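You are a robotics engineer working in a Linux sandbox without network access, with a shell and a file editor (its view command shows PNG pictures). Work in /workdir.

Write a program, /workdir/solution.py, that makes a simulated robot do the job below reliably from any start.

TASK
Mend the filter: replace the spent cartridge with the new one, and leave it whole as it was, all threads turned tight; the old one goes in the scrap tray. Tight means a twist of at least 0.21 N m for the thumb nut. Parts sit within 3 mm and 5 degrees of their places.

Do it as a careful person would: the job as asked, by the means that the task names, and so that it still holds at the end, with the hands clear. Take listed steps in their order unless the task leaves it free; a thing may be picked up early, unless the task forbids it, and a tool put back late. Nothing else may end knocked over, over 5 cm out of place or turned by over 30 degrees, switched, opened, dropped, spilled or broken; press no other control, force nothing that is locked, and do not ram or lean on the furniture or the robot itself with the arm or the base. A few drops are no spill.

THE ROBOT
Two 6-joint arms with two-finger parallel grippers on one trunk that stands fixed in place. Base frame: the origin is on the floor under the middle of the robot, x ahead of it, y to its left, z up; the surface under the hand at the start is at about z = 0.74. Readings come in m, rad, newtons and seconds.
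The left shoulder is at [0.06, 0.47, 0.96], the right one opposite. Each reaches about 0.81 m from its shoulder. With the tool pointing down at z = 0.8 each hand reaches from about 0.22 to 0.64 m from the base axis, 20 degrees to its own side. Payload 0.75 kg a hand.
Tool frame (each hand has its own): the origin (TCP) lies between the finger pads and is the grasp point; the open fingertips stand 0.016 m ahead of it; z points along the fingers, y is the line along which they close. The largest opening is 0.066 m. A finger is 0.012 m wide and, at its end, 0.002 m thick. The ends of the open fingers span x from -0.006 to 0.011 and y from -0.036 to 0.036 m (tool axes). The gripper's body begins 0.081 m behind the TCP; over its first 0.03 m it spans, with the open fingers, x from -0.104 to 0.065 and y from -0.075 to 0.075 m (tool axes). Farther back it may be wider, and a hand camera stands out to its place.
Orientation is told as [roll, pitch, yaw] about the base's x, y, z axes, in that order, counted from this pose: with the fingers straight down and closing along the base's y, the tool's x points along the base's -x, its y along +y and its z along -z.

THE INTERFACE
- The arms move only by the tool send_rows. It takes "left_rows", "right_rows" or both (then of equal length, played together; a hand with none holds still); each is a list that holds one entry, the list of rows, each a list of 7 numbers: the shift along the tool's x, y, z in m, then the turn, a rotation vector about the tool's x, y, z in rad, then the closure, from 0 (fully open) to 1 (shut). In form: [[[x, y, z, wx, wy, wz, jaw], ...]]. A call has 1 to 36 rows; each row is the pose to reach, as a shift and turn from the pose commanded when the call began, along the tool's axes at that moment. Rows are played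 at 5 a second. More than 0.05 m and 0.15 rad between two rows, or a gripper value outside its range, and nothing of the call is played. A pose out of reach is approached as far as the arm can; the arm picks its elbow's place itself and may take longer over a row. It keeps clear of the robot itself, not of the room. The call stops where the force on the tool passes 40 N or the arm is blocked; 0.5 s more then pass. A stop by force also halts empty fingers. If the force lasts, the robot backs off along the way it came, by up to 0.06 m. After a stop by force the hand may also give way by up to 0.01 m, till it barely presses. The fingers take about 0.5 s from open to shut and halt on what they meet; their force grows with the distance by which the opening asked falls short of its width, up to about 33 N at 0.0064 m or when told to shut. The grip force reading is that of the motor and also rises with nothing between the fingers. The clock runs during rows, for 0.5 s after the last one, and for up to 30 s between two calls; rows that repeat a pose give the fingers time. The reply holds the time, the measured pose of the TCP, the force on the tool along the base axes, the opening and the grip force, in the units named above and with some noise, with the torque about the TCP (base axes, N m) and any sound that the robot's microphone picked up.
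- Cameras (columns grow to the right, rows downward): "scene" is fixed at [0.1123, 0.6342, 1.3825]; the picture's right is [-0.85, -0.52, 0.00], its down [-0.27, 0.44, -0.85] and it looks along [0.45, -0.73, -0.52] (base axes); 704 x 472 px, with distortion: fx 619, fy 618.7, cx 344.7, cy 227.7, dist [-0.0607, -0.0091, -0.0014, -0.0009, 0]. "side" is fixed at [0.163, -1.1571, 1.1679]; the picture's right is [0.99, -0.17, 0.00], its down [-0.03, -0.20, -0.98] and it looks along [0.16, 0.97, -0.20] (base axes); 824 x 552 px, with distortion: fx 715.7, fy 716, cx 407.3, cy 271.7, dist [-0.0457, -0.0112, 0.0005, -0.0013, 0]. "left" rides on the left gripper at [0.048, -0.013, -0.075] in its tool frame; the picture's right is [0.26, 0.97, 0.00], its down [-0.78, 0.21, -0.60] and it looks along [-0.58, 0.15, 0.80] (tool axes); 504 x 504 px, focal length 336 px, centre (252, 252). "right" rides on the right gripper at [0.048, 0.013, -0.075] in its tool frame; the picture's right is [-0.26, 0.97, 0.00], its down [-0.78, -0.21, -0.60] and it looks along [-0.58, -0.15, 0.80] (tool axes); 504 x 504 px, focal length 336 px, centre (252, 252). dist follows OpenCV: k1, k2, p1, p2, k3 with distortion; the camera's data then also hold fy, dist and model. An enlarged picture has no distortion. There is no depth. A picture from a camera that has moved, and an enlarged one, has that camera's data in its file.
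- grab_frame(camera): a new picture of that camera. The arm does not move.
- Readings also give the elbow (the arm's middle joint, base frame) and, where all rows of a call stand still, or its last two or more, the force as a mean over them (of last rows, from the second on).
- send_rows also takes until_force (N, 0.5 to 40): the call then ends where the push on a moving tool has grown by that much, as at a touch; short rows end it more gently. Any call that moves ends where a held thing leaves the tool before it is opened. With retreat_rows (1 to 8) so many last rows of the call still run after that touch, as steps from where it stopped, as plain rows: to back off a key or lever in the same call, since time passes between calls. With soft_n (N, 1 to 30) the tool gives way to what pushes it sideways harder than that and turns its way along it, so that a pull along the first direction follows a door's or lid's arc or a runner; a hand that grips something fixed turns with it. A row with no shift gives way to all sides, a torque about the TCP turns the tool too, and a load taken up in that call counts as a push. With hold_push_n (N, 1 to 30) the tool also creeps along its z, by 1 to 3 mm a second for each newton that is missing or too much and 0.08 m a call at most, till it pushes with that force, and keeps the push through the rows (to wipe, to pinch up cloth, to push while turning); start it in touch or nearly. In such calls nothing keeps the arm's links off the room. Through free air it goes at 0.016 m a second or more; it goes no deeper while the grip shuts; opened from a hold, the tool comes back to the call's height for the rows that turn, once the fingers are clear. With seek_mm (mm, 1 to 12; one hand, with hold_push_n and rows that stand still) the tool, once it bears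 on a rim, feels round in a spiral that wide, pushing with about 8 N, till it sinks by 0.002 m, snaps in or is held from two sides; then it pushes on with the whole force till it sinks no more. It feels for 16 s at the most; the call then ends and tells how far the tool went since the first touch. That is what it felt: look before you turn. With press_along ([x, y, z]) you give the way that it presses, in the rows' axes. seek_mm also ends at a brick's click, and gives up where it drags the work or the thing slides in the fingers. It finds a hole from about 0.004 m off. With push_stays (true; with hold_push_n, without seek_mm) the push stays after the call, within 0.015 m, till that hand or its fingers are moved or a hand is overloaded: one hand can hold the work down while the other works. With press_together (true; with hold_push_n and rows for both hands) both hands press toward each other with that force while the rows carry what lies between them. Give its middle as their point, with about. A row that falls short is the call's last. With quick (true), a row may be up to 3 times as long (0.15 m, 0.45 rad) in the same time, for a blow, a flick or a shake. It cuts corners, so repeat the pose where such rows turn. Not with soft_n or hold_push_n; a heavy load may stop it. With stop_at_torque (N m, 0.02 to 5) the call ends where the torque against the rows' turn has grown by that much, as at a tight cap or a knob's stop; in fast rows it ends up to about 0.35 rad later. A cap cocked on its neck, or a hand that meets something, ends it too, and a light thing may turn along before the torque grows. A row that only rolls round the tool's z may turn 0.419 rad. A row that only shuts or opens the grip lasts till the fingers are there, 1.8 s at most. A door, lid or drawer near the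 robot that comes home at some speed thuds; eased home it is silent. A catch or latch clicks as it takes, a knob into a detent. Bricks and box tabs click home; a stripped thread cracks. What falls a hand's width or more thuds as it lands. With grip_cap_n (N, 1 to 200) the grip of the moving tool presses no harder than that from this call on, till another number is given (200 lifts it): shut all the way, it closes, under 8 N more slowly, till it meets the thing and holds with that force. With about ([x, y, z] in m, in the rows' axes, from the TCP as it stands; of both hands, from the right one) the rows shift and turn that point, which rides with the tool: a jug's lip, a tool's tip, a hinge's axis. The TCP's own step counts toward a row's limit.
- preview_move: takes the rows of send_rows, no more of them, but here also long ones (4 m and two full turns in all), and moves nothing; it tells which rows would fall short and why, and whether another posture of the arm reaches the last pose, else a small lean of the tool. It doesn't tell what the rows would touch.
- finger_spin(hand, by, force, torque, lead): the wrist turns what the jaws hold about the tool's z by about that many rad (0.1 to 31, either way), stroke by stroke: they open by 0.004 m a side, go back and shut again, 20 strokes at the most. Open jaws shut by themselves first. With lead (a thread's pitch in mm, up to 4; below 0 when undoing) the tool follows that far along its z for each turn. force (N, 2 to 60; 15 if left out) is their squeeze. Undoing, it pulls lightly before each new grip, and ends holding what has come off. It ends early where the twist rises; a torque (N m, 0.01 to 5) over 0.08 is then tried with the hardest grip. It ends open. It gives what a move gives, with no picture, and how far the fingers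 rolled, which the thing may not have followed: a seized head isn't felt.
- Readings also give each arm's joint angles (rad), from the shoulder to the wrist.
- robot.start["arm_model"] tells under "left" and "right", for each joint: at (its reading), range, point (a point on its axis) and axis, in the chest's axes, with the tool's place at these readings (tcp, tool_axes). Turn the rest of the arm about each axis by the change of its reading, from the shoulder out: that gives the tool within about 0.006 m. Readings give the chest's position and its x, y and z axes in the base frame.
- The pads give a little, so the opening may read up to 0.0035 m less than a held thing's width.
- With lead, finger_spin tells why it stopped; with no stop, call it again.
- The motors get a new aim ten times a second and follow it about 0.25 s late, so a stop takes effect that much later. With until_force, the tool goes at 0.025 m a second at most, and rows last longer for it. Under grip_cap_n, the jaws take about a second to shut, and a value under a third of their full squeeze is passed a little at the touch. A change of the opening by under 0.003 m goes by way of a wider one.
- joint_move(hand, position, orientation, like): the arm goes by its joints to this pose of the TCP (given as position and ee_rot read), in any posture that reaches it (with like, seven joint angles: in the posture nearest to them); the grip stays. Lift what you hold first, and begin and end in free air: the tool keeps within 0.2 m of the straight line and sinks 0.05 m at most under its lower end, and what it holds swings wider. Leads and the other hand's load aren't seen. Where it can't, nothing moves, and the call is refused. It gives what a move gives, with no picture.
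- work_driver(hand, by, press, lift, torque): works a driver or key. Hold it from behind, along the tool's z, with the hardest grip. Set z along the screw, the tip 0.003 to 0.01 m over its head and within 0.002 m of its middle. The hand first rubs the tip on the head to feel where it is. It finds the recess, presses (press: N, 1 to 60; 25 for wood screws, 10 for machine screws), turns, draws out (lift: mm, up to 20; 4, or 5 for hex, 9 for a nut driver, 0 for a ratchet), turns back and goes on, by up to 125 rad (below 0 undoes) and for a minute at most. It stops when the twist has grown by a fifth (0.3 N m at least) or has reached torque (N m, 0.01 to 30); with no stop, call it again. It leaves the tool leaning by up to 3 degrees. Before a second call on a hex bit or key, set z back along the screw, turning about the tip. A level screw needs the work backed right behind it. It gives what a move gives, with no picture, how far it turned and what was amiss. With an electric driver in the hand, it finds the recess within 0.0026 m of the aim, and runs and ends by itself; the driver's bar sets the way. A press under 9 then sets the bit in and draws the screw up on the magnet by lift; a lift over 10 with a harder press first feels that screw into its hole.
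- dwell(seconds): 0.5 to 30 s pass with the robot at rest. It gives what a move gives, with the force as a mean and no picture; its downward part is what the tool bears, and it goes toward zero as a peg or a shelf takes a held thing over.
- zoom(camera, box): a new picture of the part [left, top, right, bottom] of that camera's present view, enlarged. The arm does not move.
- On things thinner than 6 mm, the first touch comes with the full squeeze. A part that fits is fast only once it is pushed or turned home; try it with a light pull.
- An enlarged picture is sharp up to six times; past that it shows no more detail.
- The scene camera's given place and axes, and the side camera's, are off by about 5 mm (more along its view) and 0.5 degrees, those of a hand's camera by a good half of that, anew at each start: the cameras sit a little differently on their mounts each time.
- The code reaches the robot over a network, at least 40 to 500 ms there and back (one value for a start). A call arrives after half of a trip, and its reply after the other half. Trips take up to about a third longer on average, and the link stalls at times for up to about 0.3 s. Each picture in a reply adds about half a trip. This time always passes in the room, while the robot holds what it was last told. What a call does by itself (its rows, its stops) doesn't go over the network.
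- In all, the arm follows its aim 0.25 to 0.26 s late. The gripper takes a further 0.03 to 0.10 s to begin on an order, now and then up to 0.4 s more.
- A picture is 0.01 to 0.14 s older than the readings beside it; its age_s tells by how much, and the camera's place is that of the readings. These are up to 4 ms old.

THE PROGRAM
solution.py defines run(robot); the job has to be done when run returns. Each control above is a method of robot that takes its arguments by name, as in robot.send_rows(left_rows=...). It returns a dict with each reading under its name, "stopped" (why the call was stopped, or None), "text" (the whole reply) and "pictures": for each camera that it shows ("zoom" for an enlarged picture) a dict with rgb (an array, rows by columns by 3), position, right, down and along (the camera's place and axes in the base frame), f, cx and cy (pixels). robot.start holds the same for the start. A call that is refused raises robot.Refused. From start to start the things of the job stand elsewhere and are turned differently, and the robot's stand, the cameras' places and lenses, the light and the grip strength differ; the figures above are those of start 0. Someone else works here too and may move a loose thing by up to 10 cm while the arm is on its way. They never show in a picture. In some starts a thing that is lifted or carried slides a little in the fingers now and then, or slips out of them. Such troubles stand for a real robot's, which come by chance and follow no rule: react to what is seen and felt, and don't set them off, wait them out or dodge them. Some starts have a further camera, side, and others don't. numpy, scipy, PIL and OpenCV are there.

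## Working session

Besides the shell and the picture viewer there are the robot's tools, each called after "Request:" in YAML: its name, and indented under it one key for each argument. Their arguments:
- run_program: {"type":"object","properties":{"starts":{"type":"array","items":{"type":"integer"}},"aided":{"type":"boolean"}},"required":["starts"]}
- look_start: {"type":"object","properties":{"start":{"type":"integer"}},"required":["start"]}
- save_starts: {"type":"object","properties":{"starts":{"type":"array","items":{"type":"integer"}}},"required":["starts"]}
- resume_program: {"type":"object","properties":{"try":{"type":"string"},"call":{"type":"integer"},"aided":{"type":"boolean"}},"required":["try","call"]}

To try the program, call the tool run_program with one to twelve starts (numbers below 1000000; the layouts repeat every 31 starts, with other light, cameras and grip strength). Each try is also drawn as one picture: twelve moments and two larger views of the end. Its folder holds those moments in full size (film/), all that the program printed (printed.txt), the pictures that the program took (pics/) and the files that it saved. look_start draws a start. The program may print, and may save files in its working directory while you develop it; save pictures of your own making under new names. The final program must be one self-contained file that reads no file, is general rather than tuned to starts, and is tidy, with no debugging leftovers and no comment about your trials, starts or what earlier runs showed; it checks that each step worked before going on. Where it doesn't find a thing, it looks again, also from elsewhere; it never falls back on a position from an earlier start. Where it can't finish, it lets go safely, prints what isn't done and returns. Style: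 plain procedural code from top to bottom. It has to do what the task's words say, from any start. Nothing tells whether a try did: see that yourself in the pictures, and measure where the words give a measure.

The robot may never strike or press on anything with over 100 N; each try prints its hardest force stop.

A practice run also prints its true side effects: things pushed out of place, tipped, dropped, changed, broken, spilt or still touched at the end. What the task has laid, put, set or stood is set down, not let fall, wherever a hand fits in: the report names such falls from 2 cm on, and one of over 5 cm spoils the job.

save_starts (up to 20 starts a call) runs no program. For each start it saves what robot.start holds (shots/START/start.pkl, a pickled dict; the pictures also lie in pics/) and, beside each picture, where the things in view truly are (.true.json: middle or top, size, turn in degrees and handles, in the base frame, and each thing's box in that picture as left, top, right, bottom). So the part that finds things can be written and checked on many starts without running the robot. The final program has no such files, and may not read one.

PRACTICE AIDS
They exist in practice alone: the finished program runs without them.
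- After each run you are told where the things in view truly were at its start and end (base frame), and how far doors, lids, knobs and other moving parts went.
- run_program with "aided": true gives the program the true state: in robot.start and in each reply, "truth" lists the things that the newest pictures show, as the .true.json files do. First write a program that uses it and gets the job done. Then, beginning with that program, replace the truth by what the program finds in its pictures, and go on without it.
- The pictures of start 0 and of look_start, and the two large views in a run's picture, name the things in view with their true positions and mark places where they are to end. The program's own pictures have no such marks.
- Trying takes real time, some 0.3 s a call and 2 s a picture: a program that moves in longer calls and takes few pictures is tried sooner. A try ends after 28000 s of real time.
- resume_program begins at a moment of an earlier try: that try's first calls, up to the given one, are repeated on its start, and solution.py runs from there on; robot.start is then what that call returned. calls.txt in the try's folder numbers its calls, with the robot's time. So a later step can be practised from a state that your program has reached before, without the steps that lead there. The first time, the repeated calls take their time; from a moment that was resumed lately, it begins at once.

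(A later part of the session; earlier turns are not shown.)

```bash
cd /workdir && wc -l src/*.py && cat src/a_head.py src/y_ck.py src/z_dbg.py src/b_arm.py
```

```text
   84 src/a_head.py
  218 src/b_arm.py
  204 src/c_see.py
  136 src/d_shapes.py
  209 src/e_look.py
  295 src/f_hand.py
  189 src/g_job.py
   23 src/y_ck.py
   21 src/z_dbg.py
 1379 total
"""Replace the cartridge of the water filter.

The nut and the bell are taken off and stood on the table, the spent cartridge is set in the
scrap tray, and the new cartridge, the bell and the nut go on in that order. The arms' readings
are corrected by fitting the outline of the filter in the hand cameras, which also show how a
part sits in the fingers. Lengths are in metres, angles in radians.
"""
import cv2
import numpy as np
from scipy.spatial.transform import Rotation
import pickle  #D

HANDS = ('left', 'right')
OTHER = {'left': 'right', 'right': 'left'}
TABLE = 0.74
UP = np.array([0.0, 0.0, 1.0])
DOWN = np.diag([-1.0, 1.0, -1.0])
NAMES = {'base': 'filter', 'nut': 'thumb nut', 'bell': 'filter bell', 'spent': 'spent cartridge',
         'new': 'new cartridge', 'tray': 'scrap tray'}


class Unfinished(Exception):
    """The job cannot be carried further."""


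class Mishap(Exception):
    """A step went wrong in a way that another try may mend."""


# ---------------------------------------------------------------- poses

def turn(vector):
    return Rotation.from_rotvec(vector).as_matrix()


def turn_vector(matrix):
    return Rotation.from_matrix(matrix).as_rotvec()


def pose(position, rotation=np.eye(3)):
    T = np.eye(4)
    T[:3, :3], T[:3, 3] = rotation, position
    return T


def inverse(T):
    return pose(-T[:3, :3].T @ T[:3, 3], T[:3, :3].T)


def apply(T, points):
    return points @ T[:3, :3].T + T[:3, 3]


def nudge(x):
    return pose(x[:3], turn(x[3:]))


def between(A, B):
    """The shift and turn that lead from pose A to pose B, in A's axes."""
    D = inverse(A) @ B
    return np.r_[D[:3, 3], turn_vector(D[:3, :3])]


def shifted(T, shift):
    return pose(T[:3, 3] + shift, T[:3, :3])


def at_height(T, z):
    return shifted(T, UP * (z - T[2, 3]))


def lean(T):
    return np.arccos(np.clip(T[2, 2], -1, 1))


def gap(a, b):
    return np.hypot(a[0] - b[0], a[1] - b[1])


def nearest_rotation(columns):
    U, _, V = np.linalg.svd(np.array(columns).T)
    return U @ V


import os, builtins  #D
def print(*a, **k):  #D
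    with open('dbg.txt', 'a') as f: builtins.print(*a, file=f)  #D
    if str(a[0]).startswith(('Trying', 'Stopped', 'The ', 'SOUND')): builtins.print(*[str(x)[:110] for x in a])  #D
class Counter:  #D
    def __init__(self, robot): self.robot, self.calls, self.start, self.Refused, self.t = robot, 0, robot.start, robot.Refused, 0  #D
    def __getattr__(self, name):  #D
        def call(**k):  #D
            self.calls += 1  #D
            r = getattr(self.robot, name)(**k)  #D
            self.t = r.get('time', self.t)  #D
            for t in r.get('truth', []):  #D
                if t['name'] in ('new cartridge', 'scrap tray', 'filter bell', 'thumb nut', 'spent cartridge', 'leaflet'):  #D
                    LOG.append(dict(kind='truth', t=self.t, call=self.calls, name=t['name'], centre=t['centre'], tilt=t.get('tilt'), yaw=t.get('yaw')))  #D
            return r  #D
        return call  #D
def mark(S, name):  #D
    print('== mark', name, 'call', S['robot'].calls, 't', S['reply']['time'])  #D
    pickle.dump(({k: v for k, v in S.items() if k not in ('robot', 'reply')}, S['robot'].calls), open('ck_%s.pkl' % name, 'wb'))  #D
def restore(robot, folder, name):  #D
    S, calls = pickle.load(open('/workdir/runs/%s/ck_%s.pkl' % (folder, name), 'rb'))  #D
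    S['robot'] = robot; robot.calls = calls; S['reply'] = robot.start  #D
    return S  #D
LOG = []  #D
def show(S, picture, name):  #D
    im = picture['rgb'][:, :, ::-1].copy()  #D
    im = cv2.resize(im, None, fx=1.5, fy=1.5, interpolation=cv2.INTER_CUBIC)  #D
    for k, uv in enumerate(picture.get('marks', [])):  #D
        for u, v in uv: cv2.circle(im, (int(((u + .5) * 1.5 - .5) * 16), int(((v + .5) * 1.5 - .5) * 16)), 14, [(0, 255, 255), (255, 0, 255), (0, 0, 255)][k % 3], -1, cv2.LINE_AA, 4)  #D
    S['n'] = S.get('n', 0) + 1  #D
    cv2.putText(im, '%d %s' % (S['n'], name), (5, 20), 0, 0.7, (0, 0, 255), 2)  #D
    cv2.imwrite('d%03d.jpg' % S['n'], im)  #D
    LOG.append(dict(kind='pic', n=S['n'], name=name, pic={k: (cv2.imencode('.png', v)[1] if k in ('rgb', 'masked') else v) for k, v in picture.items() if k not in ('image', 'marks')}, things={k: v.copy() for k, v in S['at'].items()}))  #D
def truth(S, name):  #D
    for t in S['reply'].get('truth', []):  #D
        if t['name'] == name: return t['centre'], 'yaw', t['yaw'], 'tilt', t['tilt']  #D
def mm(x): return np.round(np.array(x) * 1000, 1).tolist()  #D
def tell(S, name):  #D
    t = truth(S, NAMES[name])  #D
    if t and 'base' in S['at']:  #D
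        S['true base'] = S.get('true base', [x['centre'] for x in S['robot'].start.get('truth', []) if x['name'] == 'filter bell'][:1] or [[0, 0]])  #D
        mine = apply(S['at'][name], UP * SHAPES[name]['height'] / 2) - S['at']['base'][:3, 3]  #D
        true = np.array(t[0]) - np.r_[S['true base'][0][:2], TABLE]  #D
        print('      TRUE', name, mm(true), 'yaw', t[2], 'tilt', t[4], 'mine-true', mm(mine - true), 't', S['reply']['time'], flush=True)  #D
# ---------------------------------------------------------------- arms

JOINTS = [0, 1, 3, 4, 5, 6]
FRICTION = np.array([3.0, 14.0, 7.0, 3.0, 4.0, 3.0]) * 1e-3    # half the dead band of each joint
GIVE = np.array([0.0, 36.0, 24.0, 15.0, 15.0, 0.0]) * 1e-3      # each joint's sag per metre of lever
OPENING = 0.066
REACH = 0.598       # from shoulder to wrist
PLATFORM = 0.268    # a hand comes down to the table only this far ahead of the robot's platform
SAFE_HEIGHT = TABLE + 0.2


def make_arm(start, hand):
    model, chest = start['arm_model'][hand], np.array(start['chest position'])
    axes = np.array(model['axis'])[JOINTS]
    return {'at': np.array(model['at'])[JOINTS], 'range': np.array(model['range'])[JOINTS],
            'points': np.array(model['point'])[JOINTS] + chest,
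            'axes': axes / np.linalg.norm(axes, axis=1, keepdims=True),
            'tool': pose(np.array(model['tcp']) + chest, nearest_rotation(model['tool_axes'])),
            'spin': np.sign(axes[5] @ model['tool_axes'][2]),
            'error': np.zeros(9), 'mount': np.eye(4), 'jaw': 0.0, 'holds': None, 'astray': True}


def forward(arm, q):
    """The tool's pose and the Jacobian at joint angles q."""
    T, axes, points = np.eye(4), [], []
    for axis, point, angle in zip(arm['axes'], arm['points'], q - arm['at']):
        axes.append(T[:3, :3] @ axis)
        points.append(apply(T, point))
        R = cv2.Rodrigues(axis * angle)[0]
        T = T @ pose(point - R @ point, R)
    T = T @ arm['tool']
    return T, np.vstack([np.cross(axes, T[:3, 3] - np.array(points)).T, np.array(axes).T])


def miss(goal, T):
    return np.r_[goal[:3, 3] - T[:3, 3], turn_vector(goal[:3, :3] @ T[:3, :3].T)]


def backward(arm, goal, q):
    """Joint angles near q for a pose; the forearm is kept from rolling where the wrist is straight."""
    weight = np.r_[1, 1, 1, 0.1, 0.1, 0.1]
    keep = np.diag([0, 0, 0, 1e-6, 0, 0])
    q = q.copy()
    for _ in range(40):
        T, J = forward(arm, q)
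        J = J * weight[:, None]
        step = np.linalg.solve(J.T @ J + keep + 1e-6 * np.eye(6),
                               J.T @ (miss(goal, T) * weight) - keep @ q)
        q += step * min(1.0, 0.3 / (np.abs(step).max() + 1e-12))
        q[2] = max(q[2], 0.25)
        if np.abs(step).max() < 1e-5:
            break
    return q


def true_pose(arm, q=None, error=None):
    q = arm['q'] if q is None else q
    error = arm['error'] if error is None else error
    return shifted(forward(arm, q + error[:6])[0], error[6:])


def joints_for(arm, goal, q):
    offsets, shift = arm['error'][:6], arm['error'][6:]
    return backward(arm, shifted(goal, -shift), q + offsets) - offsets


def note(S, reply):
    """Keeps the readings of a reply; the joint angles are sharpened with the finer tool pose."""
    for hand in HANDS:
        arm = S[hand]
        q = np.array(reply[hand + '_joint angles'])[JOINTS]
        read = pose(reply[hand + '_position'],
                    Rotation.from_euler('xyz', reply[hand + '_ee_rot']).as_matrix() @ DOWN)
        T, J = forward(arm, q)
        weight = np.r_[4, 4, 4, 1, 1, 1]
        J = J * weight[:, None]
        arm['q'] = q + np.linalg.solve(J.T @ J + np.eye(6), J.T @ (miss(read, T) * weight))
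        arm['read'] = read
        arm['width'], arm['squeeze'] = reply[hand + '_gripper_width'], reply[hand + '_finger_force']
        arm['wrench'] = np.r_[reply.get(hand + '_mean force', reply[hand + '_force']),
                              reply[hand + '_torque']]
        if arm['holds']:
            S['at'][arm['holds']] = true_pose(arm) @ arm['grip']
    S['reply'] = reply  #D
    return reply


def sag(arm, q):
    return -GIVE * forward(arm, q)[1][2]


def heading(arm, position):
    away = position[..., :2] - arm['points'][1, :2]
    return np.arctan2(away[..., 1], away[..., 0])


def tool_pose(arm, position, tilt):
    """The tool at a position, pointing down and leaning away from its shoulder by tilt."""
    return pose(position, turn(UP * heading(arm, position)) @ turn([0, -tilt, 0]) @ DOWN)


def stretch(arm, T):
    """How far the wrist is from the shoulder with the tool at T."""
    return np.linalg.norm(T[:3, 3] - 0.2 * T[:3, 2] - arm['error'][6:] - arm['points'][1])


def least_tilt(arm, position):
    """The least tilt with which the arm reaches a position with some ease."""
    return next((tilt for tilt in np.arange(0, 1.3, 0.01)
                 if stretch(arm, tool_pose(arm, position, tilt)) < REACH - 0.012), 1.3)


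def within_reach(arm, T, pivot):
    """The pose T, leant about a pivot by as little as brings it within reach."""
    sideways = turn(UP * heading(arm, T[:3, 3]))[:, 1]
    for extra in np.arange(0, 1.0, 0.004):
        leant = pose(pivot, turn(-extra * sideways)) @ pose(-pivot) @ T
        if stretch(arm, leant) < REACH:
            break
    return leant


def swing(S, hand, T):
    """Goes to a pose by the joints. After that the commanded pose is known."""
    arm = S[hand]
    angles = Rotation.from_matrix(T[:3, :3] @ DOWN).as_euler('xyz')
    aim = backward(arm, T, arm['q'])
    note(S, S['robot'].joint_move(hand=hand, position=T[:3, 3].tolist(), orientation=angles.tolist(),
                                  like=np.insert(aim, 2, 0.0).tolist()))
    arm.update(command=T, aim=aim, astray=False)


def send(S, hand, rows, **options):
    """Sends rows and keeps track of the commanded pose. Returns the reason for a stop, or None."""
    arm = S[hand]
    reply = note(S, S['robot'].send_rows(**{hand + '_rows': [np.array(rows).tolist()]}, **options))
    stopped = reply['stopped'] or ('a pose was out of reach' if 'out of reach' in reply['text'] else None)
    if stopped:
        print('STOP', reply['text'].splitlines()[-3:], reply['time'])  #D
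        arm.update(command=forward(arm, arm['q'] - sag(arm, arm['q']))[0], astray=True)
    else:
        arm['command'] = arm['command'] @ nudge(np.array(rows[-1][:6]))
    arm['aim'] = backward(arm, arm['command'], arm['q'])
    LOG.append(dict(kind='move', hand=hand, q=arm['q'], aim=arm['aim'], w=arm['wrench'], t=reply['time'], stopped=stopped, squeeze=arm['squeeze'], holds=arm['holds'], tcp=true_pose(arm), call=S['robot'].calls, width=arm['width'], text=reply['text'] if stopped or 'heard' in reply else ''))  #D
    if 'heard' in reply: print('SOUND', reply['heard'], reply['time'])  #D
    return stopped


def follow(S, hand, path):
    """Takes the joints along a path, leading each by its friction, and leaves them at rest."""
    arm = S[hand]
    path = np.array([arm['q']] + path)
    leads = np.clip(np.diff(path, axis=0) / 4e-4, -1, 1) * FRICTION
    aims = [q - sag(arm, q) + lead for q, lead in zip(path, [leads[0], *leads])]
    poses, last = [], arm['command']
    for q in aims + [aims[-1], aims[-1], aims[-1] - leads[-1]]:
        step = between(last, forward(arm, q)[0])
        count = int(max(np.linalg.norm(step[:3]) / 0.047, np.linalg.norm(step[3:]) / 0.14)) + 1
        poses += [last @ nudge(step * k / count) for k in range(1, count + 1)]
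        last = poses[-1]
    for first in range(0, len(poses), 36):
        stopped = send(S, hand, [[*between(arm['command'], T), arm['jaw']] for T in poses[first:first + 36]])
        if stopped:
            raise Mishap(stopped)


def move(S, hand, *goals, pace=0.03):
    """Moves the true tool in straight lines through the goals, by at most pace a row."""
    arm = S[hand]
    T, q, path = true_pose(arm), arm['q'], []
    for goal in goals:
        step = between(T, goal)
        count = int(max(np.linalg.norm(step[:3]) / pace, np.linalg.norm(step[3:]) / 0.11)) + 1
        for k in range(1, count + 1):
            waypoint = T @ nudge(step * k / count)
            q = joints_for(arm, within_reach(arm, waypoint, waypoint[:3, 3]), q)
            path.append(q)
        T = goal
    follow(S, hand, path)


def settle(S, hand, goal, within=0.0015, tries=3):
    """Repeats a move until the readings agree with the goal; its height may be twice as far off."""
    for _ in range(tries):
        if np.linalg.norm((goal - true_pose(S[hand]))[:3, 3] * [1, 1, 0.5]) < within:
            break
        move(S, hand, goal, pace=0.012)


def travel(S, hand, goal):
    """Takes a hand to a pose by a way that leads over everything on the table."""
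    arm = S[hand]
    here = true_pose(arm)
    height = SAFE_HEIGHT + (SHAPES[arm['holds']]['pad'] if arm['holds'] else 0)
    ways = [at_height(T, height) for T in (here, goal) if T[2, 3] < height]
    if arm['astray'] or abs(arm['aim'][5]) > 1.0:
        move(S, hand, at_height(here, max(here[2, 3], height)))
        above = arm['read'][:3, 3] + 0.02 * UP
        swing(S, hand, tool_pose(arm, above, least_tilt(arm, above) + 0.1))
        ways = [at_height(goal, max(goal[2, 3], height))]
    elif gap(here[:3, 3], goal[:3, 3]) < 0.03:
        ways = []
    move(S, hand, *ways, goal)


def set_jaw(S, hand, opening):
    S[hand]['jaw'] = 1 - opening / OPENING
    send(S, hand, [[0, 0, 0, 0, 0, 0, S[hand]['jaw']]] * 3)


def roll_to(S, hand, angle, step=0.41, **options):
    """Rolls the wrist to an angle; greater is clockwise from behind. Returns the reason for a stop."""
    arm = S[hand]
    way = angle - arm['spin'] * arm['aim'][5]
    angles = np.linspace(0, way, int(abs(way) / step) + 2)[1:]
    return send(S, hand, [[0, 0, 0, 0, 0, a, arm['jaw']] for a in angles], **options)
```

```bash
cd /workdir && cat src/c_see.py src/d_shapes.py
```

```text
# ---------------------------------------------------------------- outlines in pictures

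# What falls across an edge, from the inside of a thing to its outside, as weights on R, G, B.
CHANNELS = {'blue': (-1, 0, 1), 'plate': (1.3, -2.2, 0.9), 'dark': (-0.33, -0.33, -0.33),
            'any': (0, 0, 0)}


def project(picture, points):
    """Pixels of points given in the camera's frame."""
    depth = np.maximum(points[..., 2], 1e-3)
    x, y = points[..., 0] / depth, points[..., 1] / depth
    if picture.get('dist') is not None:
        k1, k2, p1, p2, k3 = picture['dist']
        s = np.minimum(x * x + y * y, 1.0)
        g = 1 + s * (k1 + s * (k2 + s * k3))
        x, y = (x * g + 2 * p1 * x * y + p2 * (s + 2 * x * x),
                y * g + p1 * (s + 2 * y * y) + 2 * p2 * x * y)
    return np.stack([picture['f'] * x + picture['cx'] - 0.5,
                     picture.get('fy', picture['f']) * y + picture['cy'] - 0.5], -1)


def camera_pose(picture):
    return pose(picture['position'],
                nearest_rotation([picture['right'], picture['down'], picture['along']]))


def prepare(picture):
    """Adds the smoothed image, scaled to a standard brightness, and the camera's pose."""
    image = cv2.GaussianBlur(picture['rgb'].astype(np.float32), (0, 0), 0.8)
    image *= 190 / max(np.percentile(image[::4, ::4, 1], 85), 60)
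    return dict(picture, image=image, pose=camera_pose(picture),
                masked=np.zeros(image.shape[:2], np.uint8))


def outline(edges, eye, spacing):
    """Points of a thing's edges as seen from eye: place, tangent, way out, channel, edge number."""
    parts = []
    for number, (kind, channel, *size) in enumerate(edges):
        if kind == 'line':
            a, b, out = map(np.array, size[:3])
            count = max(3, int(np.linalg.norm(b - a) / spacing))
            points = a + np.outer((np.arange(count) + 0.5) / count, b - a)
            if (eye - a) @ out > 0:
                points = points - UP * size[3]
            along = np.tile((b - a) / np.linalg.norm(b - a), (count, 1))
            out = np.tile(out, (count, 1))
        elif kind == 'sides':
            radius, low, high = size
            if np.hypot(*eye[:2]) < 1.3 * radius:
                continue
            count = max(3, int((high - low) / spacing))
            half = np.arccos(radius / np.hypot(*eye[:2]))
            angle = np.repeat(np.arctan2(eye[1], eye[0]) + np.array([-half, half]), count)
            out = np.c_[np.cos(angle), np.sin(angle), 0 * angle]
            heights = low + (high - low) * (np.arange(count) + 0.5) / count
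            points = radius * out + np.outer(np.tile(heights, 2), UP)
            along = np.tile(UP, (2 * count, 1))
        else:
            radius, height, chamfer = (*size, 0.0)[:3]
            angle = np.linspace(0, 2 * np.pi, max(16, int(2 * np.pi * radius / spacing)), False)
            out = np.c_[np.cos(angle), np.sin(angle), 0 * angle]
            if kind != 'ring':
                out = out[(out @ eye > radius) == (kind == 'near')]
            points, along = radius * out + UP * height, np.cross(UP, out)
            points += chamfer * (UP - out) * (eye[2] - height < radius - out @ eye)[:, None]
        parts.append((points, along, out, np.tile(CHANNELS[channel], (len(points), 1)),
                      np.full(len(points), number)))
    return [np.concatenate(column) for column in zip(*parts)]


def hidden(points, eye, solids):
    """Which points lie behind one of the upright cylinders (radius, low, high)."""
    ray = eye - points
    a = (ray[:, :2] ** 2).sum(1) + 1e-12
    b = (points[:, :2] * ray[:, :2]).sum(1)
    rise = np.where(np.abs(ray[:, 2]) < 1e-9, 1e-9, ray[:, 2])
    result = np.zeros(len(points), bool)
    for radius, low, high in solids:
        root = np.sqrt(np.maximum(b * b - a * ((points[:, :2] ** 2).sum(1) - radius ** 2), 0))
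        ends = np.sort([(low - points[:, 2]) / rise, (high - points[:, 2]) / rise], axis=0)
        enter = np.maximum(np.maximum((-b - root) / a, ends[0]), 0)
        leave = np.minimum(np.minimum((-b + root) / a, ends[1]), 1)
        result |= (leave - enter) * np.linalg.norm(ray, axis=1) > 0.002
    return result


def visible_edges(picture, T, shape, covers, spacing):
    """The edge points in sight of a thing at T: place, pixel, normal in the picture, channel."""
    seen = inverse(picture['pose']) @ T
    eye = inverse(seen)[:3, 3]
    points, along, out, channel, number = outline(shape['edges'], eye, spacing)
    good = (apply(seen, points)[:, 2] > 0.02) & ~hidden(points, eye, shape['solids'])
    for other, solids in covers:
        into = inverse(other) @ T
        good &= ~hidden(apply(into, points), apply(into, eye), solids)
    pixel = project(picture, apply(seen, points))
    along = project(picture, apply(seen, points + 1e-4 * along)) - pixel
    out = project(picture, apply(seen, points + 1e-4 * out)) - pixel
    normal = np.c_[along[:, 1], -along[:, 0]] / (np.linalg.norm(along, axis=1)[:, None] + 1e-12)
    normal[(normal * out).sum(1) < 0] *= -1
    good &= (pixel > 3).all(1) & (pixel < np.array(picture['masked'].shape[::-1]) - 4).all(1)
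    good[good] = picture['masked'][pixel[good, 1].astype(int), pixel[good, 0].astype(int)] == 0
    return points[good], pixel[good], normal[good], channel[good], number[good]


def sample(image, pixels):
    return cv2.remap(image, pixels[..., 0].astype(np.float32), pixels[..., 1].astype(np.float32),
                     cv2.INTER_LINEAR, borderMode=cv2.BORDER_REPLICATE)


def contrast(drop, channel):
    """How well the colour drops (points, places, 3) agree with each point's channel."""
    strength = np.einsum('npc,nc->np', drop, channel)
    free = ~channel.any(1)
    strength[free] = np.linalg.norm(drop[free], axis=2) / 1.7
    return np.maximum(strength, 0)


def profiles(picture, pixel, normal, channel, reach):
    """Edge strength at every half pixel up to reach on both sides of each point."""
    places = np.arange(-reach - 1, reach + 1.01, 0.5)
    colour = sample(picture['image'], pixel[:, None] + normal[:, None] * places[None, :, None])
    return contrast(colour[:, :-4] - colour[:, 4:], channel)


def nearest_peaks(strength, reach, width):
    """For each profile the offset of its most likely edge, and how clear that edge is."""
    places = np.arange(strength.shape[1]) * 0.5 - reach
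    peak = np.zeros(strength.shape, bool)
    middle = strength[:, 1:-1]
    peak[:, 1:-1] = (middle >= strength[:, :-2]) & (middle > strength[:, 2:]) & (middle > 4)
    score = peak * strength / (strength + 25) * np.exp(-0.5 * (places / width) ** 2)
    rows, k = np.arange(len(strength)), np.clip(score.argmax(1), 1, strength.shape[1] - 2)
    a, b, c = strength[rows, k - 1], strength[rows, k], strength[rows, k + 1]
    fine = np.clip(0.5 * (a - c) / np.minimum(a - 2 * b + c, -1e-6), -1, 1)
    return places[k] + 0.5 * fine, peak[rows, k] * b / (b + 10)


def edge_motion(picture, T, points, normal):
    """How far each edge point moves along its normal for each nudge of the thing."""
    seen = inverse(picture['pose']) @ T
    pixel = project(picture, apply(seen, points))
    return np.stack([((project(picture, apply(seen @ nudge(e), points)) - pixel) * normal).sum(1)
                     for e in 1e-5 * np.eye(6)], 1) / 1e-5


def search(picture, T, shape, covers, spread, rng):
    """A rough pose near T, by drawing ever narrower clouds of poses and scoring their edges."""
    points, pixel, normal, channel, _ = visible_edges(picture, T, shape, covers, shape['spacing'] * 2)
    if len(points) < 8:
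        return T
    motion = edge_motion(picture, T, points, normal) @ spread
    wander = np.median(np.linalg.norm(motion, axis=1))
    reach = int(np.clip(4 * wander, 8, 90))
    strength = profiles(picture, pixel, normal, channel, reach)
    strength = (strength / (strength + 20)).astype(np.float32)
    mean, cloud = np.zeros(6), np.eye(6)
    for level in range(7):
        blur = max(0.8, 0.3 * wander * 0.65 ** level)
        soft = cv2.GaussianBlur(strength, (int(blur * 8) | 1, 1), 2 * blur) * np.sqrt(blur)
        draws = rng.multivariate_normal(mean, cloud, 1200)
        draws[0] = mean
        column = np.clip(((draws @ motion.T + reach) * 2 + 0.5).astype(int), 0, soft.shape[1] - 1)
        score = soft[np.arange(len(soft)), column].sum(1) - 0.3 * (draws ** 2).sum(1)
        best = draws[np.argsort(-score)[:30]]
        mean, cloud = best[:10].mean(0), 1.3 * np.cov(best.T) + 1e-5 * np.eye(6)
    return T @ nudge(spread @ mean)


def refine(picture, T, shape, covers, prior, spread):
    """Draws the outline onto the nearest edges. Returns the pose, its match and its points."""
    stiffness = np.linalg.inv(spread @ spread.T)
    for width in (3, 2, 1.5, 1, 1, 1):
        points, pixel, normal, channel, _ = visible_edges(picture, T, shape, covers, shape['spacing'])
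        if len(points) < 15:
            return T, 0.0, 0
        reach = int(3 * width) + 1
        off, weight = nearest_peaks(profiles(picture, pixel, normal, channel, reach), reach, 1.5 * width)
        weight = weight / (1 + (off / (1.3 * width)) ** 2) ** 2
        J = edge_motion(picture, T, points, normal)
        T = T @ nudge(np.linalg.solve(J.T @ (J * weight[:, None]) / 2 + stiffness,
                                      J.T @ (weight * off) / 2 - stiffness @ between(prior, T)))
    return T, weight.mean(), len(points)


def fit(picture, prior, shape, spread, covers=(), tries=3):
    """The pose of a thing expected at prior, with its match (0 to 1) and number of edge points.

    spread is the square root of the prior's covariance, in the thing's own axes.
    """
    rng = np.random.default_rng(0)
    stiffness = np.linalg.inv(spread @ spread.T)
    results = [refine(picture, prior, shape, covers, prior, spread)]
    for _ in range(tries):
        rough = search(picture, prior, shape, covers, spread, rng)
        rough = search(picture, rough, shape, covers, 0.3 * spread, rng)
        results.append(refine(picture, rough, shape, covers, prior, spread))
    merit = [match * count - 0.5 * between(prior, T) @ stiffness @ between(prior, T)
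             for T, match, count in results]
    best = results[int(np.argmax(merit))]
    picture.setdefault('marks', []).append(visible_edges(picture, best[0], shape, covers, shape['spacing'] * 1.5)[1])  #D
    return best


# ---------------------------------------------------------------- the things

def ring(radius, height, count=10):
    angle = np.arange(count) * 2 * np.pi / count
    return np.c_[radius * np.cos(angle), radius * np.sin(angle), np.full(count, height)]


def column(low, high):
    return np.outer(np.linspace(low, high, 5), UP)


def plate_edges():
    edges = []
    for s in (-1, 1):
        edges += [('line', 'plate', (s * 0.052, -0.091, 0.0034), (s * 0.052, 0.091, 0.0034), (s, 0, 0), 0.0034),
                  ('line', 'plate', (-0.052, s * 0.091, 0.0034), (0.052, s * 0.091, 0.0034), (0, s, 0), 0.0034)]
    return edges


# Each thing stands on its origin. Edges are what the outline fit looks for, solids what hides
# other edges, and patches the colours by which the thing is first found on the table.
CARTRIDGE = {
    'edges': [('ring', 'any', 0.023, 0.094), ('near', 'any', 0.023, 0.087), ('ring', 'dark', 0.0086, 0.094),
              ('sides', 'any', 0.023, 0.002, 0.092), ('near', 'any', 0.023, 0.0)],
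    'solids': [(0.023, 0.0, 0.094)], 'spacing': 0.0015, 'radius': 0.023, 'height': 0.094, 'pad': 0.072,
    'shut': 0.041}
SHAPES = {
    'base': {
        'edges': plate_edges() + [('near', 'blue', 0.037, 0.004), ('sides', 'blue', 0.037, 0.006, 0.036),
                                  ('far', 'blue', 0.037, 0.038)],
        'solids': [(0.037, 0.004, 0.038), (0.004, 0.038, 0.151)], 'spacing': 0.0025, 'radius': 0.037,
        'patches': [('blue', ring(0.023, 0.134)), ('blue', ring(0.035, 0.03)), ('dark', ring(0.008, 0.155)),
                    ('other', ring(0.047, 0.004)), ('table', ring(0.125, 0.0, 16))]},
    'new': dict(CARTRIDGE, patches=[('white', ring(0.016, 0.094)), ('other', column(0.02, 0.07)),
                                    ('table', ring(0.04, 0.0, 16)), ('table', ring(0.034, 0.094, 16))]),
    'spent': dict(CARTRIDGE, patches=[('brown', ring(0.016, 0.094)), ('brown', column(0.02, 0.07))]),
    'bell': {
        'edges': [('near', 'blue', 0.029, 0.097), ('near', 'any', 0.029, 0.102), ('ring', 'any', 0.0048, 0.104),
                  ('far', 'blue', 0.029, 0.102, 0.002), ('sides', 'any', 0.029, 0.01, 0.1)],
        'solids': [(0.029, 0.0, 0.102)], 'spacing': 0.002, 'radius': 0.029, 'height': 0.104, 'pad': 0.086,
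        'shut': 0.053,
        'patches': [('blue', ring(0.014, 0.104)), ('blue', ring(0.024, 0.104)), ('table', ring(0.04, 0.104, 16))]},
    'nut': {
        'edges': [('far', 'dark', 0.0161, 0.021), ('sides', 'dark', 0.0161, 0.007, 0.021),
                  ('near', 'dark', 0.0161, 0.007), ('ring', 'any', 0.0043, 0.021)],
        'solids': [(0.0161, 0.007, 0.021), (0.008, 0.0, 0.007)], 'spacing': 0.0012, 'radius': 0.016,
        'height': 0.021, 'pad': 0.014, 'shut': 0.0225,
        'patches': [('other', ring(0.012, 0.021)), ('other', ring(0.012, 0.01)), ('table', ring(0.026, 0.014, 16))]},
    'tray': {
        'solids': [], 'radius': 0.09,
        'patches': [('ruddy', ring(0.025, 0.01)), ('ruddy', ring(0.057, 0.02, 16)), ('table', ring(0.1, 0.02, 24))]},
}
SEAT = {'spent': 0.030, 'new': 0.030, 'bell': 0.030, 'nut': 0.134}
ROD_TIP = 0.151

# One finger of the open hand in the tool's frame: outer edge, tip, inner edge; and a hull round it.
FINGER = np.array([[12.36, 43.71, -4.0], [8.2, 35.32, 16.03], [7.07, 33.12, 16.3],
                   [-1.49, 32.98, 16.1], [-9.66, 35.21, -7.0]]) * 1e-3
FINGER_HULL = np.array([[9, 35, 17], [8, 32, 17], [-3, 32, 17], [-26, 38, -50], [-26, 80, -50],
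                        [24, 62, -45]]) * 1e-3


def finger_shape():
    edges = []
    for side in (1, -1):
        p = FINGER * [1, side, 1]
        edges += [('line', 'dark', p[0], p[1], (1, 0, 0), 0), ('line', 'dark', p[2], p[3], (0, -side, 1), 0),
                  ('line', 'dark', p[3], p[4], (-1, -side, 0), 0)]
    return {'edges': edges, 'solids': [], 'spacing': 0.0006}


def assembled(parts):
    """The base with parts on it, given as heights by name, as one shape."""
    shape = dict(SHAPES['base'])
    for name, z in parts.items():
        edges = [(kind, channel, radius, size[0] + z, *(h + z * (kind == 'sides') for h in size[1:]))
                 for kind, channel, radius, *size in SHAPES[name]['edges'] if radius > 0.01]
        shape['edges'] = shape['edges'] + (edges if name != 'spent' or 'bell' not in parts else [])
        shape['solids'] = shape['solids'] + [(r, low + z, high + z) for r, low, high in SHAPES[name]['solids']]
    if not parts:
        shape['edges'] = shape['edges'] + [('sides', 'any', 0.004, 0.046, 0.149)]
    return shape


# ---------------------------------------------------------------- finding things on the table

GRID_STEP = 0.005
GRID = np.stack(np.meshgrid(np.arange(0.12, 0.76, GRID_STEP), np.arange(-0.6, 0.6, GRID_STEP), [TABLE],
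                            indexing='ij'), -1)[:, :, 0]


def distances(place):
    return np.linalg.norm(GRID[..., :2] - place[:2], axis=2)


def colour_maps(picture):
    """For each colour of the job how much each pixel looks like it, from 0 to 1."""
    def above(value, limit, soft):
        return np.clip(0.5 + (value - limit) / soft, 0, 1)

    R, G, B = picture['image'].transpose(2, 0, 1)
    total = R + G + B + 30
    table = above((2 * G - R - B) / total, 0.04, 0.03) * above(total, 200, 80)
    red = above((R - G) / total, 0.12, 0.06) * above((B - G) / total, -0.05, 0.04)
    brown = above((R - B) / total, 0.12, 0.06) * above((G - B) / total, 0.05, 0.04)
    return {'table': table, 'other': 1 - table, 'dark': above(-total, -230, 100),
            'white': (1 - table) * above(total, 520, 120), 'blue': above((B - R) / total, 0.15, 0.1),
            'brown': brown, 'ruddy': np.maximum(red, brown)}


def on_grid(picture, colours, offset, unseen):
    """The colour map's value at each table cell shifted by offset."""
    seen = apply(inverse(picture['pose']), GRID + offset)
    pixel = project(picture, seen).astype(np.float32)
    pixel[(seen[..., 2] < 0.03) | (np.hypot(seen[..., 0], seen[..., 1]) > 1.2 * seen[..., 2])] = -10
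    colours = np.where(picture['masked'] > 0, unseen, colours).astype(np.float32)
    return cv2.remap(colours, pixel[..., 0], pixel[..., 1], cv2.INTER_LINEAR,
                     borderMode=cv2.BORDER_CONSTANT, borderValue=unseen)


def candidates(picture, name, allowed=True, count=3):
    """The places on the table whose colours best suit a thing, each with its score."""
    maps = colour_maps(picture)
    shares = [np.mean([on_grid(picture, maps[colour], point, 0.3) for point in points], 0)
              for colour, points in SHAPES[name]['patches']]
    score = np.prod(shares, 0) ** (1 / len(shares)) * allowed
    places = []
    for _ in range(count):
        best = np.unravel_index(score.argmax(), score.shape)
        near = distances(GRID[best]) < max(SHAPES[name]['radius'], 0.03)
        if score[best] > 0.5:
            places.append((GRID[near & (score > score[best] - 0.02)].mean(0), score[best]))
        score = score * ~near
    return places
```

```bash
cd /workdir && cat src/e_look.py
```

```text
# ---------------------------------------------------------------- looking

# Doubt about an arm's six joint offsets and its shift, before and after it has first seen the filter.
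FIRST_DOUBT = np.array([0.012, 0.012, 0.012, 0.03, 0.03, 0.045, 0.015, 0.015, 0.003])
LATER_DOUBT = np.array([0.003, 0.003, 0.003, 0.008, 0.008, 0.008, 0.002, 0.002, 0.002])


def calibrate_mount(S, hand):
    """Finds from the open fingers how the camera really sits on the hand."""
    arm = S[hand]
    picture = prepare(S['robot'].grab_frame(camera=hand)['pictures'][hand])
    T, match, _ = fit(picture, arm['read'], finger_shape(), np.diag([0.003] * 3 + [0.002] * 3), tries=4)
    print('mount', hand, mm(between(arm['read'], T)), round(match, 2))  #D
    if match > arm.get('mount match', 0.4):
        arm['mount'], arm['mount match'] = inverse(T) @ arm['read'], match
    return match


def mask(picture, corners):
    """Rules out what lies behind the hull of some points, given in the camera's frame."""
    hull = cv2.convexHull(np.clip(project(picture, corners), -3e4, 3e4).astype(np.int32))
    cv2.fillConvexPoly(picture['masked'], hull, 1)
    cv2.polylines(picture['masked'], [hull], True, 1, 5)


def photo(S, hand):
    """A picture from a hand, with the camera's corrected pose and the fingers masked."""
    arm = S[hand]
    picture = prepare(S['robot'].grab_frame(camera=hand)['pictures'][hand])
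    picture['on tool'] = arm['mount'] @ inverse(forward(arm, arm['q'])[0]) @ picture['pose']
    picture['pose'] = true_pose(arm) @ picture['on tool']
    for side in (1, -1):
        corners = (FINGER_HULL + [0, (arm['width'] - OPENING) / 2, 0]) * [1, side, 1]
        mask(picture, apply(inverse(picture['on tool']), corners))
    return picture


def mask_load(S, hand, picture):
    """The picture with the part that the hand holds, if any, masked too."""
    name = S[hand]['holds']
    if name:
        corners = np.vstack([ring(SHAPES[name]['radius'] + 0.003, z, 16) for z in (0, SHAPES[name]['height'])])
        mask(picture, apply(inverse(picture['pose']) @ S['at'][name], corners))
    return picture


def covers(S, *ignored):
    """What may hide an edge: the solids of all known things but the ignored ones."""
    return [(T, SHAPES[name]['solids']) for name, T in S['at'].items() if name not in ignored]


def locate_hand(S, hand, picture, doubt=LATER_DOUBT):
    """Corrects the arm's error from where the filter shows in its picture. Tells whether it did."""
    arm, base = S[hand], S['at']['base']

    def apparent(error):
        return picture['pose'] @ inverse(true_pose(arm, error=error) @ picture['on tool']) @ base

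    A = np.stack([between(base, apparent(arm['error'] + e)) / 1e-5 for e in 1e-5 * np.eye(9)], 1) * doubt
    T, match, count = fit(picture, base, assembled(S['mounted']), np.linalg.cholesky(A @ A.T),
                          covers(S, 'base', *S['mounted']), tries=5 if doubt is FIRST_DOUBT else 2)
    before = true_pose(arm)  #D
    good = match > 0.33 and count > 100
    if good:
        for _ in range(3):
            arm['error'] = arm['error'] + doubt * (np.linalg.pinv(A) @ between(apparent(arm['error']), T))
        picture['pose'] = true_pose(arm) @ picture['on tool']
    print('  hand', hand, 'fix', mm(miss(true_pose(arm), before)), 'match %.2f' % match, count); show(S, picture, 'locate')  #D
    return good


def outlook(arm, angle):
    """A pose high over the table, turned by angle from straight ahead toward the robot's middle."""
    shoulder = arm['points'][1]
    ahead = np.array([np.cos(angle), -np.sign(shoulder[1]) * np.sin(angle), 0])
    return tool_pose(arm, shoulder * [1, 1, 0] + 0.3 * ahead + UP * (TABLE + 0.29), -0.15)


def sight(S, hand, tilt, doubt=LATER_DOUBT):
    """Brings an empty hand to a view of the filter and corrects the arm's error there."""
    arm, foot = S[hand], S['at']['base'][:3, 3]
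    ahead = turn(UP * heading(arm, foot))[:, 0]
    for back, height in ((0.04, 0.2), (0.09, 0.24), (0.14, 0.22)):
        back += 0.05 * (doubt is FIRST_DOUBT) + 0.9 * height * np.tan(min(tilt, 0.7))
        travel(S, hand, tool_pose(arm, foot - back * ahead + UP * height, min(tilt, 0.7)))
        if locate_hand(S, hand, photo(S, hand), doubt):
            return
    raise Unfinished('the %s hand cannot make out the filter' % hand)


def spot_filter(S, picture):
    """Takes the filter's place from a picture, if it shows there."""
    spread = np.diag([0.008, 0.008, 0.004, 0.025, 0.025, 0.15])
    fits = [fit(picture, pose(place, turn(UP * yaw)), assembled(S['mounted']), spread, tries=1)
            for place, _ in candidates(picture, 'base', count=2) for yaw in np.arange(-1.2, 1.8, 0.4)]
    T, match, count = max(fits, key=lambda result: result[1] * result[2], default=(None, 0, 0))
    print('filter', T if T is None else mm(T[:3, 3]), round(match, 2), count)  #D
    if match < 0.38 or count < 200:
        return False
    eye, ray = picture['pose'][:3, 3], T[:3, 3] - picture['pose'][:3, 3]
    S['at']['base'] = pose(eye + ray * (TABLE - eye[2]) / ray[2], turn(UP * np.arctan2(T[1, 0], T[0, 0])))
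    for name, z in S['mounted'].items():
        S['at'][name] = shifted(S['at']['base'], UP * z)
    return True


def find_filter(S):
    if spot_filter(S, prepare(S['robot'].grab_frame(camera='scene')['pictures']['scene'])):
        return
    for hand in HANDS:
        for angle in (0.6, 1.0, 0.2):
            travel(S, hand, outlook(S[hand], angle))
            if spot_filter(S, photo(S, hand)):
                return
        park(S, hand)
    raise Unfinished('the filter was not found')


def measure(S, picture, name, expected, doubt):
    """The pose of a part that stands within about doubt of where it is expected, and its match."""
    spread = np.diag([doubt, doubt, 0.003, 0.015, 0.015, 1e-4])
    T, match, count = fit(picture, expected, SHAPES[name], spread, covers(S, name), tries=2)
    print('  see', name, mm(miss(T, expected))[:5], 'match %.2f' % match, count)  #D
    off = between(expected, T)
    if match < 0.36 or count < 40 or abs(off[2]) > 0.012 or np.linalg.norm(off[3:]) > 0.1:
        return None, 0.0
    return pose(T[:3, 3]), match


def spot_thing(S, pictures, name):
    """Takes the place of a thing that stands on the table from the picture that shows it best."""
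    allowed = distances(S['at']['base'][:3, 3]) > 0.05
    if name == 'nut':
        allowed &= S['bare at first']
    finds = []
    for picture in pictures:
        for place, score in candidates(picture, name, allowed):
            print('  candidate', name, mm(place), round(score, 2))  #D
            if name == 'tray':
                finds += [(score, pose(place))] * int(score > 0.8)
            else:
                T, match = measure(S, picture, name, pose(place), 0.006)
                finds += [(match * score, T)] * int(match > 0.47)
    if finds:
        S['at'][name] = at_height(max(finds, key=lambda found: found[0])[1], TABLE)
    return bool(finds)


def survey(S, hand, angles=(1.0, 0.6, 0.2)):
    """Looks over a hand's side of the table and notes where it is bare. Returns the pictures."""
    pictures = []
    for angle in angles:
        travel(S, hand, outlook(S[hand], angle))
        pictures.append(mask_load(S, hand, photo(S, hand)))
        show(S, pictures[-1], 'survey')  #D
    S[hand]['bare'] = np.any([on_grid(p, colour_maps(p)['table'], 0, 0.0) > 0.5 for p in pictures], 0)
    return pictures


def find(S, hand, name):
    """Finds a thing on the table anew, with this hand's camera or else with the other's."""
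    for angles in ((1.0, 0.6, 0.2), (0.0, 0.4, 0.8, 1.2)):
        if spot_thing(S, survey(S, hand, angles), name):
            return
        park(S, hand)
        found = spot_thing(S, survey(S, OTHER[hand], angles), name)
        park(S, OTHER[hand])
        if found:
            return
    raise Unfinished('the %s was not found' % NAMES[name])


def park(S, hand):
    travel(S, hand, outlook(S[hand], 0.5))


def free_spot(S, hand, name):
    """A bare place for a part in the hand's reach, clear of other things and not behind the filter."""
    arm, foot = S[hand], S['at']['base'][:3, 3]
    bare = cv2.morphologyEx(arm['bare'].astype(np.uint8), cv2.MORPH_CLOSE, np.ones((3, 3), np.uint8))
    room = cv2.distanceTransform(bare, cv2.DIST_L2, 5) * GRID_STEP
    span, yaw, depth = distances(arm['points'][1]), heading(arm, GRID), GRID[..., 0]
    margins = [room - 0.05, span - 0.28, 3 * (0.57 - span), foot[0] + 0.015 - depth,
               2 * (depth - PLATFORM + SHAPES[name]['pad'] / 4)]
    for other in set(S['at']) - {name, *S['mounted']}:
        x, y, _ = np.moveaxis(S['at'][other][:3, 3] - GRID, 2, 0)
        if name != 'nut':
            margins.append(np.hypot(x, y) - {'nut': 0.07, 'base': 0.11}.get(other, 0.12))
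        elif other != 'tray':
            # At the nut the gripper's body comes lower than the tops of the other parts.
            ahead, aside = x * np.cos(yaw) + y * np.sin(yaw), y * np.cos(yaw) - x * np.sin(yaw)
            margins.append(np.hypot(np.maximum(abs(ahead - 0.02) - 0.085, 0), np.maximum(abs(aside) - 0.075, 0))
                           - SHAPES[other]['radius'])
    score = np.minimum(np.min(margins, 0), 0.015) + 0.05 * (depth - distances(foot))
    best = np.unravel_index(score.argmax(), score.shape)
    print('spot', mm(GRID[best] - foot), 'margins', mm([m[best] for m in margins])); LOG.append(dict(kind='bare', hand=hand, bare=arm['bare'].copy(), spot=GRID[best], things={k: v.copy() for k, v in S['at'].items()}))  #D
    if room[best] < 0.04:
        raise Unfinished('there is no free place on the table')
    return GRID[best]


def ground_is(picture, place, colour, radius):
    """Whether all that a picture shows of the ground round a place has the colour."""
    shares = on_grid(picture, colour_maps(picture)[colour], 0, -1.0)
    shares = shares[(distances(place) < radius) & (shares >= 0)]
    print('  ground', colour, len(shares), round(float(shares.mean()), 2) if len(shares) else None)  #D
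    return np.sum(shares < 0.5) <= 3 + 0.1 * len(shares)
```

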